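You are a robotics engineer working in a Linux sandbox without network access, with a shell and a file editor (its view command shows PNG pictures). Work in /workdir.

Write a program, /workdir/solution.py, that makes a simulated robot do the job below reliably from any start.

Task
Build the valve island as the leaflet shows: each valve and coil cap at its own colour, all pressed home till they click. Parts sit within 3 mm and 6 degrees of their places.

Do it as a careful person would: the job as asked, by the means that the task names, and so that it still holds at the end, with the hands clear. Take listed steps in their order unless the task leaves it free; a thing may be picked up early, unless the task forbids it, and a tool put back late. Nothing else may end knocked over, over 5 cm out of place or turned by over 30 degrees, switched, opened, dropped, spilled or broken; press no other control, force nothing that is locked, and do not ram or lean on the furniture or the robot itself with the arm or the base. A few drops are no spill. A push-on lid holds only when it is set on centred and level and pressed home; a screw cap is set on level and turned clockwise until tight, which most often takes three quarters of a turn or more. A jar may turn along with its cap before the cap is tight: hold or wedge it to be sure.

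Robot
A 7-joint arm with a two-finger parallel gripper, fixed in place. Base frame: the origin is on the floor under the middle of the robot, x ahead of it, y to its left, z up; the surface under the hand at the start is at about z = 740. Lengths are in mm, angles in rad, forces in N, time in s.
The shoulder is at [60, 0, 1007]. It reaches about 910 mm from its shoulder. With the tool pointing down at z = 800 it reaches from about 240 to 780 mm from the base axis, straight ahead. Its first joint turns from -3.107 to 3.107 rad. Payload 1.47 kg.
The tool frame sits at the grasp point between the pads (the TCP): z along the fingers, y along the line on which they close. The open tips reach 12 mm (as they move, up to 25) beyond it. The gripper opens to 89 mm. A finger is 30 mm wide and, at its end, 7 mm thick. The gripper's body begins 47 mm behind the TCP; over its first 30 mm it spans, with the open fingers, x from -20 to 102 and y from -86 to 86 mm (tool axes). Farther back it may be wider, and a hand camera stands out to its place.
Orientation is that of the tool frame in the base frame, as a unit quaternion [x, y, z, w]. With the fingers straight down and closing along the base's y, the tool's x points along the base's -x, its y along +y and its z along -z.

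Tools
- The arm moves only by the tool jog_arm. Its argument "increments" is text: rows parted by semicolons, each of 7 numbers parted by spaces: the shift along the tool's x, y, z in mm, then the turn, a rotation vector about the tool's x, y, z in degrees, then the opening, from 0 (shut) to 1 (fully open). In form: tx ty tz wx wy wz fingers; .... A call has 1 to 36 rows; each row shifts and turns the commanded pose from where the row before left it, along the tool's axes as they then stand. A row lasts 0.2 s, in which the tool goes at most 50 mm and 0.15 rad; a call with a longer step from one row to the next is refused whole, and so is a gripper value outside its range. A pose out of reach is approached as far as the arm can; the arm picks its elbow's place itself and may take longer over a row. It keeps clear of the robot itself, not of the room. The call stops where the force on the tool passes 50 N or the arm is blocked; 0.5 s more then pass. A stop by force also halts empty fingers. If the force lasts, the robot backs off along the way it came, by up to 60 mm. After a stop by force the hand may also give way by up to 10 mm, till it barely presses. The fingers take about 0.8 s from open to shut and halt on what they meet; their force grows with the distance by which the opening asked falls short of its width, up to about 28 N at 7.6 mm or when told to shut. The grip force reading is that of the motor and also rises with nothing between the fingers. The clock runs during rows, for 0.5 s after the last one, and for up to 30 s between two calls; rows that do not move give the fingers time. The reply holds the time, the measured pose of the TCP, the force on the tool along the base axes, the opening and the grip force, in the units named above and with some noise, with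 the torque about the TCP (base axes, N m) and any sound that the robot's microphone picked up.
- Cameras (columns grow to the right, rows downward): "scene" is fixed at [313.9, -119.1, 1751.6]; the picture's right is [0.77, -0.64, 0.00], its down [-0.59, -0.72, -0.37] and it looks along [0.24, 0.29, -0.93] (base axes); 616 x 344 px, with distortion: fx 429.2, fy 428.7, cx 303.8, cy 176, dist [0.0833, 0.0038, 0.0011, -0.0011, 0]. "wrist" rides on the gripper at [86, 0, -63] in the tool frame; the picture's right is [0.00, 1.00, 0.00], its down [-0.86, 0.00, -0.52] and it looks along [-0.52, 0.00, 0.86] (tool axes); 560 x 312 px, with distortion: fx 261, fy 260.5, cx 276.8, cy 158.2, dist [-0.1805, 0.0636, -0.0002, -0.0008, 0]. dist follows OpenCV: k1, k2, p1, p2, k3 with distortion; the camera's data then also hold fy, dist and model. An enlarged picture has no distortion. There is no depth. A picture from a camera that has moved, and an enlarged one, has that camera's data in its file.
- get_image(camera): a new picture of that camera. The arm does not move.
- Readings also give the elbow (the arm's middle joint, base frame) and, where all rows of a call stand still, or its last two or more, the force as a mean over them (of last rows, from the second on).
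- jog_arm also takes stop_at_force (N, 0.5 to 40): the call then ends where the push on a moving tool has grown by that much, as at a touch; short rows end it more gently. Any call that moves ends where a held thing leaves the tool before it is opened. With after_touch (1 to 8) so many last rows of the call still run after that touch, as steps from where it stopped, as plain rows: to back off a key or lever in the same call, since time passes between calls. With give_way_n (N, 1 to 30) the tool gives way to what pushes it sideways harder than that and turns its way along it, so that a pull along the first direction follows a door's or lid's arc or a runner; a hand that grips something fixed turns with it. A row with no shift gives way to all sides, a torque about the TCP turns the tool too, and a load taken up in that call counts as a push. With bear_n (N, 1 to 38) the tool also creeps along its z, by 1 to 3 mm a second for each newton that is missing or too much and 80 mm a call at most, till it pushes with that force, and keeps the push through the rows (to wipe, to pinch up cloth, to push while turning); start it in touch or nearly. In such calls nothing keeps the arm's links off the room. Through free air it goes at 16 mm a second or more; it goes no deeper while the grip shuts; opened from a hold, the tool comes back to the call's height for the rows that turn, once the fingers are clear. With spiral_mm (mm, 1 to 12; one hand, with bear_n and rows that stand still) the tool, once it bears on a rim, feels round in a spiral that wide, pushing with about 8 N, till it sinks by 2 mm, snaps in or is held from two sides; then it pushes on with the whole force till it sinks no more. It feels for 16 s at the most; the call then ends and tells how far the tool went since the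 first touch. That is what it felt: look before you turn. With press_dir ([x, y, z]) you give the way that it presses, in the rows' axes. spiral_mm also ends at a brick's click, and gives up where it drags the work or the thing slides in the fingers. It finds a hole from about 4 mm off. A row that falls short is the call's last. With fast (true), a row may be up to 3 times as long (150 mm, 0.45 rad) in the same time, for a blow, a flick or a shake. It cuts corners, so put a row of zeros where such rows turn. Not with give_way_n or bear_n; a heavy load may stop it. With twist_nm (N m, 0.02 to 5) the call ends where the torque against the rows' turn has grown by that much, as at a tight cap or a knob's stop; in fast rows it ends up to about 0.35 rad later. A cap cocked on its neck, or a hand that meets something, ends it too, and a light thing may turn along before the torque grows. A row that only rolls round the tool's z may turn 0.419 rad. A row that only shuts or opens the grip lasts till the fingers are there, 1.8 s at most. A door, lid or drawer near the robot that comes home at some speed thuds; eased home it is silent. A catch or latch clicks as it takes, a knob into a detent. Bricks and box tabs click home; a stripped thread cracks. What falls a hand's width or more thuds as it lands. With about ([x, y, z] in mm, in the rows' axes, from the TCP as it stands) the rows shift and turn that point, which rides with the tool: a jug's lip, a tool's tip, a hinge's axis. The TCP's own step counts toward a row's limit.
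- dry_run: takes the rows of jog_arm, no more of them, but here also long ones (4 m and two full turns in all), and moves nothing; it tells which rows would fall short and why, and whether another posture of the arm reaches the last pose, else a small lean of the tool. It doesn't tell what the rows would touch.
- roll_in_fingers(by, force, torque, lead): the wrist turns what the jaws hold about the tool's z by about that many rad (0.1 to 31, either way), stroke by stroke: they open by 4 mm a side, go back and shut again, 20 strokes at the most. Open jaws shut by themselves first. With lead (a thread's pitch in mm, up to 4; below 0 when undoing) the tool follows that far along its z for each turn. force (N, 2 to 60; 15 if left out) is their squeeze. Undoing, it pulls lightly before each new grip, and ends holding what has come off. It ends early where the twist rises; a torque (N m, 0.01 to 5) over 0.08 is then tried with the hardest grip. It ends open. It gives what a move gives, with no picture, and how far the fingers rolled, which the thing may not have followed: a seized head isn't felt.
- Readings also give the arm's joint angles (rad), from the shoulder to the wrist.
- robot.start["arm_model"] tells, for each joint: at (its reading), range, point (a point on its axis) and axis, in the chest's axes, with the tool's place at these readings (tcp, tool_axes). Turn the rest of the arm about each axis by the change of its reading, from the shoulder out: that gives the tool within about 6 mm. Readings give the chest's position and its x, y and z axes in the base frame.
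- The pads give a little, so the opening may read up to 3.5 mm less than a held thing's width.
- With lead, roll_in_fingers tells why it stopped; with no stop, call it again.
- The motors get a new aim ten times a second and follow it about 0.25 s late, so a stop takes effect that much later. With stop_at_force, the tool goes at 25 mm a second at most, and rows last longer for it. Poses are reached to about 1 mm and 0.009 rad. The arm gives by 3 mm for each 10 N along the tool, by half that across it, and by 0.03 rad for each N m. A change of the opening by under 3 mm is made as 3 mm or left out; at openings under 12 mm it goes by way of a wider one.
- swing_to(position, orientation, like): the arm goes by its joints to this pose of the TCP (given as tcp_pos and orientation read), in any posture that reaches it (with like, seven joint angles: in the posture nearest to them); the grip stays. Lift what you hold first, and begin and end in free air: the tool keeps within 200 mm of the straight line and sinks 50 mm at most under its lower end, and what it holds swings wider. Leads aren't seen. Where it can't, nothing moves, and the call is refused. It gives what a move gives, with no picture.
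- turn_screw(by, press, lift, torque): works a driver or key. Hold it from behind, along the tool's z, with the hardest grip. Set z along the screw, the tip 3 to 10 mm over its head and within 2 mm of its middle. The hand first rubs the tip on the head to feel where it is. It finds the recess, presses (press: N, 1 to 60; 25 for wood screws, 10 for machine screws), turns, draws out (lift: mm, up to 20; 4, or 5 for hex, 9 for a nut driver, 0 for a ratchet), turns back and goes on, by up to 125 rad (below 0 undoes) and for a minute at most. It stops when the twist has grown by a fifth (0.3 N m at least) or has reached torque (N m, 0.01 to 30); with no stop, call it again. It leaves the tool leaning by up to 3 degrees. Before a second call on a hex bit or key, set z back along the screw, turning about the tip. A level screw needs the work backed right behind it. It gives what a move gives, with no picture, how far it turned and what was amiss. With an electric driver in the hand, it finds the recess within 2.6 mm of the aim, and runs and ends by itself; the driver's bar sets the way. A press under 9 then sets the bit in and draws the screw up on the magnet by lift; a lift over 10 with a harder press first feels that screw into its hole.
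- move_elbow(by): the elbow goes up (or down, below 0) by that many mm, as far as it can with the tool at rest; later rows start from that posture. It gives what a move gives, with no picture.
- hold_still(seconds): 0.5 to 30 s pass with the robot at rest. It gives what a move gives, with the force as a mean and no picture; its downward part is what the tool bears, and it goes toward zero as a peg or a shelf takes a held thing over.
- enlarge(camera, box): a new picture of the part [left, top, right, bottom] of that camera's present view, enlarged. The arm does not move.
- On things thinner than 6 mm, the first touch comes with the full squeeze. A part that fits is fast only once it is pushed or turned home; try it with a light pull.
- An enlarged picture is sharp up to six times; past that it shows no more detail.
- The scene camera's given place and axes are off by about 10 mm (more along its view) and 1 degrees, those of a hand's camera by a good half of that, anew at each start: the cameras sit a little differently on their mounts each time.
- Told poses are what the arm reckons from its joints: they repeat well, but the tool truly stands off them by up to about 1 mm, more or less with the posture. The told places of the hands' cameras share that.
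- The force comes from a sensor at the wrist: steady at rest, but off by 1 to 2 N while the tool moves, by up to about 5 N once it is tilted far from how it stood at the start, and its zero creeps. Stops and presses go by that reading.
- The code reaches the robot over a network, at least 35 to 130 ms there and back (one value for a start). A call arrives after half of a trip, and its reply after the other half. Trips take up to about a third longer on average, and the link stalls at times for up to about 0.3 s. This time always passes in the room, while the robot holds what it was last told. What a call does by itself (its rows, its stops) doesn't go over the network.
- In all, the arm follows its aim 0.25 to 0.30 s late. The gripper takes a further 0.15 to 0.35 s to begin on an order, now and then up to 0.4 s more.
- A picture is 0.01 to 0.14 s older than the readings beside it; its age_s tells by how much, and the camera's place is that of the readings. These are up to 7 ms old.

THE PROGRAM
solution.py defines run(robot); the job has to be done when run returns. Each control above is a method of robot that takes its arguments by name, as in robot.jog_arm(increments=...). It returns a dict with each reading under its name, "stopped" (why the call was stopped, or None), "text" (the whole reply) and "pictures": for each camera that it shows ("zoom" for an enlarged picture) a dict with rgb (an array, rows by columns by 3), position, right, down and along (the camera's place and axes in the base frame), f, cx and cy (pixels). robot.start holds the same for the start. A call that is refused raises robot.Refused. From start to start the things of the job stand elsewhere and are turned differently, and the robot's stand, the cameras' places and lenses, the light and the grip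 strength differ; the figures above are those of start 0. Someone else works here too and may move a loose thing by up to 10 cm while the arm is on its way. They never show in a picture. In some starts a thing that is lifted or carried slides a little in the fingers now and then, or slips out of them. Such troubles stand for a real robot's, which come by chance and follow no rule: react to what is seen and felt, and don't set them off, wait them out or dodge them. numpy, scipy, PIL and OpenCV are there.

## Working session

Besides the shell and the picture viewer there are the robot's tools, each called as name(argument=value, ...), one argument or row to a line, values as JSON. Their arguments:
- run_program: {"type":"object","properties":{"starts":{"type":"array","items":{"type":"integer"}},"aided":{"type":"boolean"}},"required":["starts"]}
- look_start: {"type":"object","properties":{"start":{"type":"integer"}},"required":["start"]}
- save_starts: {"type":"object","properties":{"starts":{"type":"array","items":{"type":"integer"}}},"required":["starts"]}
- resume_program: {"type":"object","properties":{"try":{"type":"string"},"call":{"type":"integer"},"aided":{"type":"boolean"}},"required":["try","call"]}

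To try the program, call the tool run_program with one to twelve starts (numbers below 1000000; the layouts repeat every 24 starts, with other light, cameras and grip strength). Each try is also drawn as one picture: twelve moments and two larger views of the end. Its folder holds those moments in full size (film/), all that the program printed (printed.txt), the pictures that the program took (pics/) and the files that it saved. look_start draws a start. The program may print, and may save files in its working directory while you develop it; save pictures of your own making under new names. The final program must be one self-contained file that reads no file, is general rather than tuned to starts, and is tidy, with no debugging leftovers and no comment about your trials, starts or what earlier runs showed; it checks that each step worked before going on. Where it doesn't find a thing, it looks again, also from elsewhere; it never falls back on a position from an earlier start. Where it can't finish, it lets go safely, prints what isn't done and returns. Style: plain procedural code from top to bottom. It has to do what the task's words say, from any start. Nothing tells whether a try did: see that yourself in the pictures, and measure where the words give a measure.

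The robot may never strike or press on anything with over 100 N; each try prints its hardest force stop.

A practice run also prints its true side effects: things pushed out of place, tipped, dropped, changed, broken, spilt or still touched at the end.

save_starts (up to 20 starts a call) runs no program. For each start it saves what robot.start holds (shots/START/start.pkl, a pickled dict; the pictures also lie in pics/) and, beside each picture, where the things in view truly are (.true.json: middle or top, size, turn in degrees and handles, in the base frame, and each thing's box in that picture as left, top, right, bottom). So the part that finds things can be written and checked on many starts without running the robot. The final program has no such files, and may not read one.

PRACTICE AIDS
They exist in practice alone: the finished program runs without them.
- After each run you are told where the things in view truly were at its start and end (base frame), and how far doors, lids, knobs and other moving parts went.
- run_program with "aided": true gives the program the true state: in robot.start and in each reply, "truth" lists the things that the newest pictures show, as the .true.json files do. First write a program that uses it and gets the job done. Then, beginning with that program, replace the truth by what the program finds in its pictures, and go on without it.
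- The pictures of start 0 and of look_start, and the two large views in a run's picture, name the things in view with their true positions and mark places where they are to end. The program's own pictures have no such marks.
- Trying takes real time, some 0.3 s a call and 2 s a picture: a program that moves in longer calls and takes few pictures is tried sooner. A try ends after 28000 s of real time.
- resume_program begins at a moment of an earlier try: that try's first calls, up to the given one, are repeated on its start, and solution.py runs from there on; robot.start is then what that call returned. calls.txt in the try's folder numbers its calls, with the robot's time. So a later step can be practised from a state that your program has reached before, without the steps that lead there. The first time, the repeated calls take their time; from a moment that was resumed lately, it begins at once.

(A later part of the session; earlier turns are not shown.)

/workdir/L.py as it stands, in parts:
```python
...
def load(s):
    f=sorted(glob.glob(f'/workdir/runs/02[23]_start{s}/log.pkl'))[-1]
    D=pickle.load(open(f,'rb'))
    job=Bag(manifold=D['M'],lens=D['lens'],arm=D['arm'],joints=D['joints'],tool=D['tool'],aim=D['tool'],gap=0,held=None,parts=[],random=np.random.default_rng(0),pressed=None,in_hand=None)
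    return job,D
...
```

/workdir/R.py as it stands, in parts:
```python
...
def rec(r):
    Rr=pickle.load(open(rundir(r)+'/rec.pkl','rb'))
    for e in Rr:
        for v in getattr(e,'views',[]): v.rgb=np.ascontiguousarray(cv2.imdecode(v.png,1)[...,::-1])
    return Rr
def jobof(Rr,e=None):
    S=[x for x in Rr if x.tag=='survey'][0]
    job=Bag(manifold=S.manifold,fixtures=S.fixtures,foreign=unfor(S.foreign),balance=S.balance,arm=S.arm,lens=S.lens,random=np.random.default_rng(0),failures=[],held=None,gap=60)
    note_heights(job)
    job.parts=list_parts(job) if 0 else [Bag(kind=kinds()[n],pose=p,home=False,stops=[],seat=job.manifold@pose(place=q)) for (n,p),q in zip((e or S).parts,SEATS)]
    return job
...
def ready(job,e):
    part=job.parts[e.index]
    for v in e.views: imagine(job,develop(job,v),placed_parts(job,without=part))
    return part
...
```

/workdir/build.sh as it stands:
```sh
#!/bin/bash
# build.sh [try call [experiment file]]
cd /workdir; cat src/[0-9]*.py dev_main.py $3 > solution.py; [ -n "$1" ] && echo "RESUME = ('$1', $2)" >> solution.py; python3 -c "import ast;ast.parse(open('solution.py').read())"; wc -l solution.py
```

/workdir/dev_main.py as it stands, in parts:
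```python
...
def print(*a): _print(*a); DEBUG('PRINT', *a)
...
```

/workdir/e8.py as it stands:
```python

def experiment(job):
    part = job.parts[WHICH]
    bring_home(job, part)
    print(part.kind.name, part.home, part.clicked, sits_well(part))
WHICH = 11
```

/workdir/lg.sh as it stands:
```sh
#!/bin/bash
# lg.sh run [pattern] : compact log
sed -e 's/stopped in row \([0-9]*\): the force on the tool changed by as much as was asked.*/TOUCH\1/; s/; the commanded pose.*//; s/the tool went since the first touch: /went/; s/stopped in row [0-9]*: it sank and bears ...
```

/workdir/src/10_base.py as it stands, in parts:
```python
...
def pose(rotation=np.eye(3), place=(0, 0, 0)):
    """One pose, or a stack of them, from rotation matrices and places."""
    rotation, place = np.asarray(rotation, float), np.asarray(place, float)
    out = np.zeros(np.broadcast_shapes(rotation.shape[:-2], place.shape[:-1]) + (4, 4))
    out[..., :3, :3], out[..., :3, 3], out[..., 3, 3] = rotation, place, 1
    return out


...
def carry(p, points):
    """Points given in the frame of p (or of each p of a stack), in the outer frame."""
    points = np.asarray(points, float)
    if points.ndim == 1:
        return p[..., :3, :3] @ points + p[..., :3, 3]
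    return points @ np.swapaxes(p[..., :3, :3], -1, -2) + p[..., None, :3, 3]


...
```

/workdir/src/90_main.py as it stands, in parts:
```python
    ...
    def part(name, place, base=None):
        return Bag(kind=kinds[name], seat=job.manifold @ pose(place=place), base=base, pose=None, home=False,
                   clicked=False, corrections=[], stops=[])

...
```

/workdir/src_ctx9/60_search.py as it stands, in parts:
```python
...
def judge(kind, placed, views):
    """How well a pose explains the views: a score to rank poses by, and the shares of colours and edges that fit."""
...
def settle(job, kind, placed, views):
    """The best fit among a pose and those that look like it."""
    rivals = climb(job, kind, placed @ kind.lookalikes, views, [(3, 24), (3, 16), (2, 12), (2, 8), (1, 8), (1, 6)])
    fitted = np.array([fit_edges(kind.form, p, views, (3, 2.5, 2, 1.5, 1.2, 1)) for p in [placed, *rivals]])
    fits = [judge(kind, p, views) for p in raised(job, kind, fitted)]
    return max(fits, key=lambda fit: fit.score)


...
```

resume_program(
  try="054_start256",
  call=884,
  aided=true,
)

```text
start 256: the program ran to its end; ended at 1419 s after 41 calls; force stops 1, the hardest at 50 N; side effects: none; picture: runs/055_start256/film.png
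truly, at the start (base frame, mm): solenoid coil middle [563.0, 40.0, 762.0], turned -94.0 degrees; solenoid coil middle [591.0, -13.0, 762.0], turned -173.0 degrees; solenoid coil middle [634.0, 125.0, 762.0], turned -107.0 degrees; solenoid coil middle [688.0, -33.0, 752.0], turned 119.0 degrees; green valve middle [493.0, 592.0, 763.0], turned 95.0 degrees; green coil cap middle [528.0, 122.0, 756.0], turned 155.0 degrees; blue valve middle [471.0, 499.0, 762.0], turned -175.0 degrees; blue coil cap middle [513.0, 44.0, 756.0], turned -81.0 degrees; red valve middle [646.0, 617.0, 761.0], turned 89.0 degrees; red coil cap middle [520.0, -5.0, 756.0], turned -81.0 degrees; yellow valve middle [664.0, 429.0, 760.0], turned -161.0 degrees; yellow coil cap middle [524.0, 199.0, 750.0], turned 13.0 degrees; bronze silencer middle [774.0, 46.0, 747.0], turned -140.0 degrees; bronze silencer middle [484.0, 240.0, 747.0], turned 123.0 degrees; inlet elbow middle [629.0, 180.0, 750.0], turned -40.0 degrees; coil board middle [544.0, 49.0, 750.0], turned -81.0 degrees
truly, at the end (base frame, mm): solenoid coil middle [586.0, 215.0, 813.0], turned -90.0 degrees; solenoid coil middle [587.0, 260.0, 813.0], turned -90.0 degrees; solenoid coil middle [588.0, 303.0, 813.0], turned -90.0 degrees; solenoid coil middle [587.0, 347.0, 813.0], turned -90.0 degrees; green valve middle [577.0, 347.0, 799.0], turned -90.0 degrees; green coil cap middle [587.0, 347.0, 835.0], turned 179.0 degrees; blue valve middle [577.0, 303.0, 799.0], turned -90.0 degrees; blue coil cap middle [588.0, 303.0, 834.0], turned -50.0 degrees; red valve middle [577.0, 259.0, 799.0], turned -90.0 degrees; red coil cap middle [587.0, 259.0, 835.0], turned -138.0 degrees; yellow valve middle [577.0, 215.0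, 799.0], turned -90.0 degrees; yellow coil cap middle [587.0, 215.0, 834.0], turned 52.0 degrees; bronze silencer middle [774.0, 46.0, 747.0], turned -140.0 degrees; bronze silencer middle [484.0, 240.0, 747.0], turned 123.0 degrees; coil board middle [544.0, 49.0, 750.0], turned -81.0 degrees; valve board middle [590.0, 526.0, 750.0], turned -85.0 degrees
yellow cap True True True
```

```bash
cd /workdir && ./lg.sh 055_start256; python3 - <<'E'
import pickle,glob
for f in sorted(glob.glob('/workdir/runs/*/rec.pkl')):
    if int(f.split('/')[3][:3])<29: continue
    R=pickle.load(open(f,'rb')); z={}
    for e in R:
        for t in getattr(e,'truth',[]):
            if 'cap' in t['name'] and 830<t['centre'][2]<838: 
                l=z.setdefault(t['name'][:3],[])
                if not l or l[-1]!=t['centre'][2]: l.append(t['centre'][2])
    if z: print(f.split('/')[3],z)
E
```

```text
[891] inspect: yellow cap n3 c0.84 e0.68 err[-0.1 1.2 0.3] tilt 19/19 yaw 16/13
[891] misfit: 65.1 -84.3 18.6 0 False
[891] move: yellow cap cost 2.0 axis [ 1. -0. 0.] lean 19/0 w19.0 open 26.0 way 0 at [ 82. -51. -29.]
[895] glance: yellow cap n1 c0.89 e0.55 err[-0.2 1.2 0.3] tilt 19/19 yaw -97/13 near 0.55 far 0.61 moved [-0.1 0. -0.1 -0. 0. 0. ]
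[899] grip: gap 18.9 for 19.0 slack [-0.1 -0. -0.4 0. -0.1 0. ] F[0.4, -0.1, 0.0]
[904] glance: yellow cap n1 c0.94 e0.65 err[-1.1 -0.3 0.3] tilt 5/4 yaw -60/51 near 0.37 far 0.65 moved [-3.2 0.1 -0.5 0.1 4.8 -0. ] FAR
[906] lowered: [-0.3 0.3 8. ] F[0.1, -0.1, 0.3] gap 18.9 stops so far: 1, the hardest at 50 N ; TOUCH4
[907] push: h 9.1 xy [588.1 216.7] d [-0.6 0.1 -2.1] F[ 0.1 -1.1 1.9] T[-0.04, 0.06, -0.04] rot [-0.1 -0.1 0. ]
[908] push: h 8.1 xy [587.6 216.6] d [-0.9 -0.3 -4.6] F[-1.1 -0.7 5.4] T[-0.06, 0.09, -0.04] rot [ 0.2 -0.3 -0. ]
[909] push: h 3.1 xy [587.3 216.1] d [-1.6 -0.2 -3.1] F[ 0.1 -0.5 5.1] T[-0.01, 0.02, -0.04] rot [-0.1 0.2 -0. ]
[910] push: h 2.8 xy [587.3 216. ] d [-2.4 -0.5 -6.3] F[ 1.1 -0.4 8.2] T[-0.03, 0.01, -0.04] rot [ 0.1 -0.6 0. ]
[911] push: h 2.9 xy [587.8 216.5] d [-3.6 -1.4 -9.9] F[-1.1 -1. 13.6] T[-0.05, 0.02, -0.04] rot [ 0.1 0.1 -0. ]
[912] push: h 2.9 xy [587.7 216.5] d [ -4.4 -1.8 -13.4] F[-0.7 -0.5 18.3] T[-0.06, 0.07, -0.04] rot [ 0.2 -0.4 0. ]
[913] push: h 2.7 xy [587.6 216.5] d [ -5.3 -2.2 -16.7] F[-1.7 -1.6 22.4] T[-0.07, 0.09, -0.04] rot [ 0. -0.1 -0.1]
[914] push: h 0.8 xy [587.5 216.3] d [ -6.3 -2.6 -18.3] F[-0.6 -0.2 23.2] T[-0.02, 0.1, -0.05] rot [ 0.2 -0.3 -0. ]
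[915] [0.7, -0.2, 25.3] heard: snap ; stops so far: 1, the hardest at 50 N
[915] push: h -1.7 xy [587.4 216.2] d [ -7.1 -2.8 -19.3] F[ 0. -0.6 24.4] T[-0.04, 0.06, -0.04] rot [-0.1 -0.1 0. ]
[915] pressed: [ 1. -1. -4.2] F[0.7, -0.2, 25.3] gap 18.9 heard: snap ; stops so far: 1, the hardest at 50 N
[916] eased: [ 0.5 -0.1 1. ] [-0.1 0.1 -0.1 0. 0. 0. ]
[925] inspect: yellow cap n3 c1.00 e0.73 err[-0.4 0.7 0.3] tilt 1/0 yaw 134/52
[925] misfit: 0.6 -0.3 0.7 0 True
[925] PRINT: yellow cap True True True
029_start0 {'gre': [834.0], 'blu': [834.0], 'red': [834.0], 'yel': [834.0]}
029_start11 {'gre': [834.0], 'blu': [834.0], 'red': [834.0], 'yel': [834.0]}
029_start12 {'gre': [834.0], 'blu': [834.0], 'red': [834.0], 'yel': [834.0]}
029_start4 {'gre': [834.0], 'blu': [834.0], 'red': [834.0], 'yel': [834.0]}
031_start26 {'gre': [834.0], 'blu': [834.0], 'red': [834.0], 'yel': [835.0]}
031_start27 {'gre': [834.0], 'blu': [834.0], 'red': [834.0], 'yel': [835.0, 834.0]}
031_start29 {'gre': [834.0], 'blu': [834.0], 'red': [834.0], 'yel': [835.0, 834.0]}
031_start30 {'gre': [835.0, 834.0], 'blu': [834.0], 'red': [834.0], 'yel': [834.0]}
031_start39 {'gre': [834.0], 'blu': [834.0], 'red': [835.0, 834.0], 'yel': [834.0]}
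046_start246 {'gre': [834.0], 'blu': [834.0], 'red': [834.0], 'yel': [834.0]}
047_start246 {'gre': [834.0], 'red': [834.0], 'yel': [834.0]}
048_start247 {'gre': [834.0], 'blu': [834.0], 'red': [834.0], 'yel': [834.0]}
049_start247 {'gre': [834.0], 'blu': [834.0], 'red': [834.0], 'yel': [834.0]}
050_start247 {'gre': [834.0], 'blu': [834.0], 'red': [834.0], 'yel': [834.0]}
051_start247 {'gre': [834.0], 'blu': [834.0], 'red': [834.0], 'yel': [834.0]}
052_start247 {'gre': [834.0], 'blu': [834.0], 'red': [834.0], 'yel': [834.0]}
053_start247 {'gre': [834.0], 'blu': [834.0], 'red': [834.0], 'yel': [834.0]}
055_start256 {'gre': [835.0], 'blu': [834.0], 'red': [835.0], 'yel': [834.0]}
```

```bash
cd /workdir && sed -i 's/WHICH = 11/WHICH = 8/' e8.py && ./build.sh 054_start246 431 e8.py
```

```text
2096 solution.py
```

resume_program(
  try="054_start246",
  call=431,
  aided=true,
)

```text
start 246: the program ran to its end; ended at 819 s after 59 calls; force stops 0; side effects: none; picture: runs/056_start246/film.png
truly, at the start (base frame, mm): solenoid coil middle [423.0, -520.0, 762.0], turned -135.0 degrees; solenoid coil middle [340.0, -589.0, 762.0], turned -132.0 degrees; solenoid coil middle [563.0, -485.0, 753.0], turned -39.0 degrees; solenoid coil middle [416.0, -615.0, 762.0], turned -135.0 degrees; green valve middle [682.0, 18.0, 752.0], turned 147.0 degrees; green coil cap middle [424.0, -431.0, 750.0], turned -16.0 degrees; blue valve middle [600.0, -149.0, 761.0], turned -136.0 degrees; blue coil cap middle [371.0, -506.0, 756.0], turned 166.0 degrees; red valve middle [801.0, -135.0, 752.0], turned 100.0 degrees; red coil cap middle [318.0, -537.0, 756.0], turned -135.0 degrees; yellow valve middle [639.0, -211.0, 785.0], turned 22.0 degrees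; yellow coil cap middle [350.0, -182.0, 747.0], turned 109.0 degrees; bronze silencer middle [471.0, -325.0, 747.0], turned -74.0 degrees; bronze silencer middle [358.0, -674.0, 747.0], turned 115.0 degrees; inlet elbow middle [493.0, -251.0, 749.0], turned 0.0 degrees; valve board middle [681.0, -149.0, 750.0], turned -140.0 degrees
truly, at the end (base frame, mm): solenoid coil middle [558.0, -343.0, 813.0], turned -135.0 degrees; solenoid coil middle [590.0, -311.0, 813.0], turned -135.0 degrees; solenoid coil middle [497.0, -405.0, 813.0], turned -135.0 degrees; solenoid coil middle [528.0, -374.0, 813.0], turned -135.0 degrees; green valve middle [582.0, -304.0, 799.0], turned -135.0 degrees; green coil cap middle [589.0, -311.0, 834.0], turned -56.0 degrees; blue valve middle [551.0, -335.0, 799.0], turned -135.0 degrees; blue coil cap middle [371.0, -506.0, 756.0], turned 166.0 degrees; red valve middle [520.0, -366.0, 799.0], turned -135.0 degrees; red coil cap middle [318.0, -537.0, 756.0], turned -135.0 degrees; yellow valve middle [489.0, -397.0, 799.0], turned -135.0 degrees; yellow coil cap middle [350.0, -182.0, 747.0], turned 109.0 degrees; bronze silencer middle [471.0, -325.0, 747.0], turned -74.0 degrees; bronze silencer middle [358.0, -674.0, 747.0], turned 115.0 degrees; inlet elbow middle [493.0, -251.0, 749.0], turned 0.0 degrees; valve board middle [681.0, -149.0, 750.0], turned -140.0 degrees
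green cap True True True
```

```bash
cd /workdir && ./lg.sh 056_start246 | grep -v push
```

```text
[437] inspect: green cap n3 c0.96 e0.56 err[-0.3 -0.5 2.3] tilt 130/138 yaw -26/-16
[437] misfit: 205.2 -82.8 129.9 0 False
[437] move: green cap cost 11.7 axis [1. 0. 0.] lean 10/15 w19.0 open 26.0 way 8 at [142. -23. -16.]
[441] glance: green cap n1 c0.88 e0.72 err[ 0.1 -0.5 2.4] tilt 130/138 yaw 138/-16 near 0.72 far 0.73 moved [-0.2 -0.2 -0.2 0. 0. 0. ]
[445] grip: gap 18.4 for 19.0 slack [ 0.4 0. 0.2 -0. 0.1 -0. ] F[-0.3, 0.0, -0.2]
[449] glance: green cap n1 c0.80 e0.66 err[-0.8 -0.9 2.6] tilt 105/114 yaw 135/-31 near 0.66 far 0.69 moved [0.1 0.1 0.1 0. 0. 0. ]
[451] set down at: -1.1
[459] inspect: green cap n3 c0.97 e0.51 err[ 0.6 -0.9 0.6] tilt 92/90 yaw -48/-47
[459] misfit: 297.1 -85.5 91.5 0 False
[459] move: green cap cost 5.5 axis [ 1. -0. -0.] lean 62/30 w19.0 open 26.0 way 0 at [ 140. -210. -23.]
[463] glance: green cap n1 c0.96 e0.54 err[ 0.5 -0.9 0.6] tilt 91/90 yaw 133/-47 near 0.54 far 0.53 moved [ 0.1 0.1 0.1 -0. -0.1 -0. ]
[467] grip: gap 18.7 for 19.0 slack [ 0.3 0. 0. 0. 0. -0. ] F[-0.8, -0.7, 0.8]
[474] glance: green cap n1 c0.76 e0.69 err[ 0. -0.9 1.1] tilt 0/2 yaw 135/-56 near 0.69 far 0.70 moved [ 0. 0. 0. -0. -0.1 0. ]
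[476] lowered: [ 0.1 -0. 5.5] F[-0.5, 0.8, -0.9] gap 18.7 TOUCH6
[481] [-0.1, 0.9, 13.4] heard: snap
[481] pressed: [ 0.6 -0.5 -0.3] F[-0.1, 0.9, 13.4] gap 18.7 heard: snap
[482] eased: [ 0.1 0.3 -0.4] [ 0. 0. -0. -0. 0. -0.]
[490] inspect: green cap n3 c1.00 e0.66 err[ 0.9 -0.1 0.9] tilt 1/0 yaw -125/-56
[490] misfit: 0.8 -0.1 1.3 0 True
[490] PRINT: green cap True True True
```

```bash
cd /workdir && cat > t95.py <<'E'
from R import *
np.set_printoptions(suppress=True,precision=1,linewidth=200)
n=0;T=0
for r in sys.argv[1:]:
    Rr=pickle.load(open(f'runs/{r}/rec.pkl','rb'))
    for e in Rr:
        if e.tag!='inspect': continue
        for v in e.views: v.rgb=np.ascontiguousarray(cv2.imdecode(v.png,1)[...,::-1])
        job=jobof(Rr,e); part=ready(job,e); views=e.views; kind=part.kind
        b=judge(kind,e.pose,views); F=[b]; t=time.time()
        if b.colours>.5:
            for _ in range(3): F.append(max(F[-1],settle(job,kind,F[-1].pose,views),key=lambda f:f.score))
            n+=1;T+=time.time()-t
            d=carry(F[-1].pose,kind.middle)-carry(b.pose,kind.middle); a=np.degrees(np.arccos(min(1,F[-1].pose[:3,2]@b.pose[:3,2])))
            if F[-1].score>1.025*b.score or a>5: print(r,e.call,e.name,[(round(f.score),round(float(f.edges),2)) for f in F],d,round(a),'tilt',round(np.degrees(np.arccos(min(1,b.pose[2,2])))),flush=True)
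        for v in e.views: vars(v).clear()
print(n,T/n/3)
E
export OMP_NUM_THREADS=1 OPENBLAS_NUM_THREADS=1; (timeout 560 python3 t95.py 056_start246 054_start252 054_start253 > o0.txt & timeout 560 python3 t95.py 054_start254 054_start256 > o1.txt; wait); cat o0.txt o1.txt
```

```text
056_start246 437 green cap [(2968, 0.56), (3034, 0.57), (3218, 0.61), (3222, 0.62)] [ 0.3 -0.2 -1.4] 10 tilt 130
054_start252 247 red valve [(8756, 0.21), (8756, 0.21), (9249, 0.2), (9616, 0.19)] [-1.4 -1.6 -3.9] 12 tilt 95
054_start252 942 elbow [(4924, 0.51), (5062, 0.53), (5121, 0.53), (5188, 0.54)] [-0.2  0.  -0.3] 1 tilt 88
054_start253 193 red valve [(17263, 0.52), (17789, 0.56), (17789, 0.56), (17789, 0.56)] [-0.3 -0.1 -0. ] 1 tilt 1
108 0.2736356148013362
054_start254 403 coil [(7508, 0.54), (8213, 0.6), (8253, 0.61), (8257, 0.61)] [ 0.  -0.  -0.3] 1 tilt 90
113 0.27245959208778225
```

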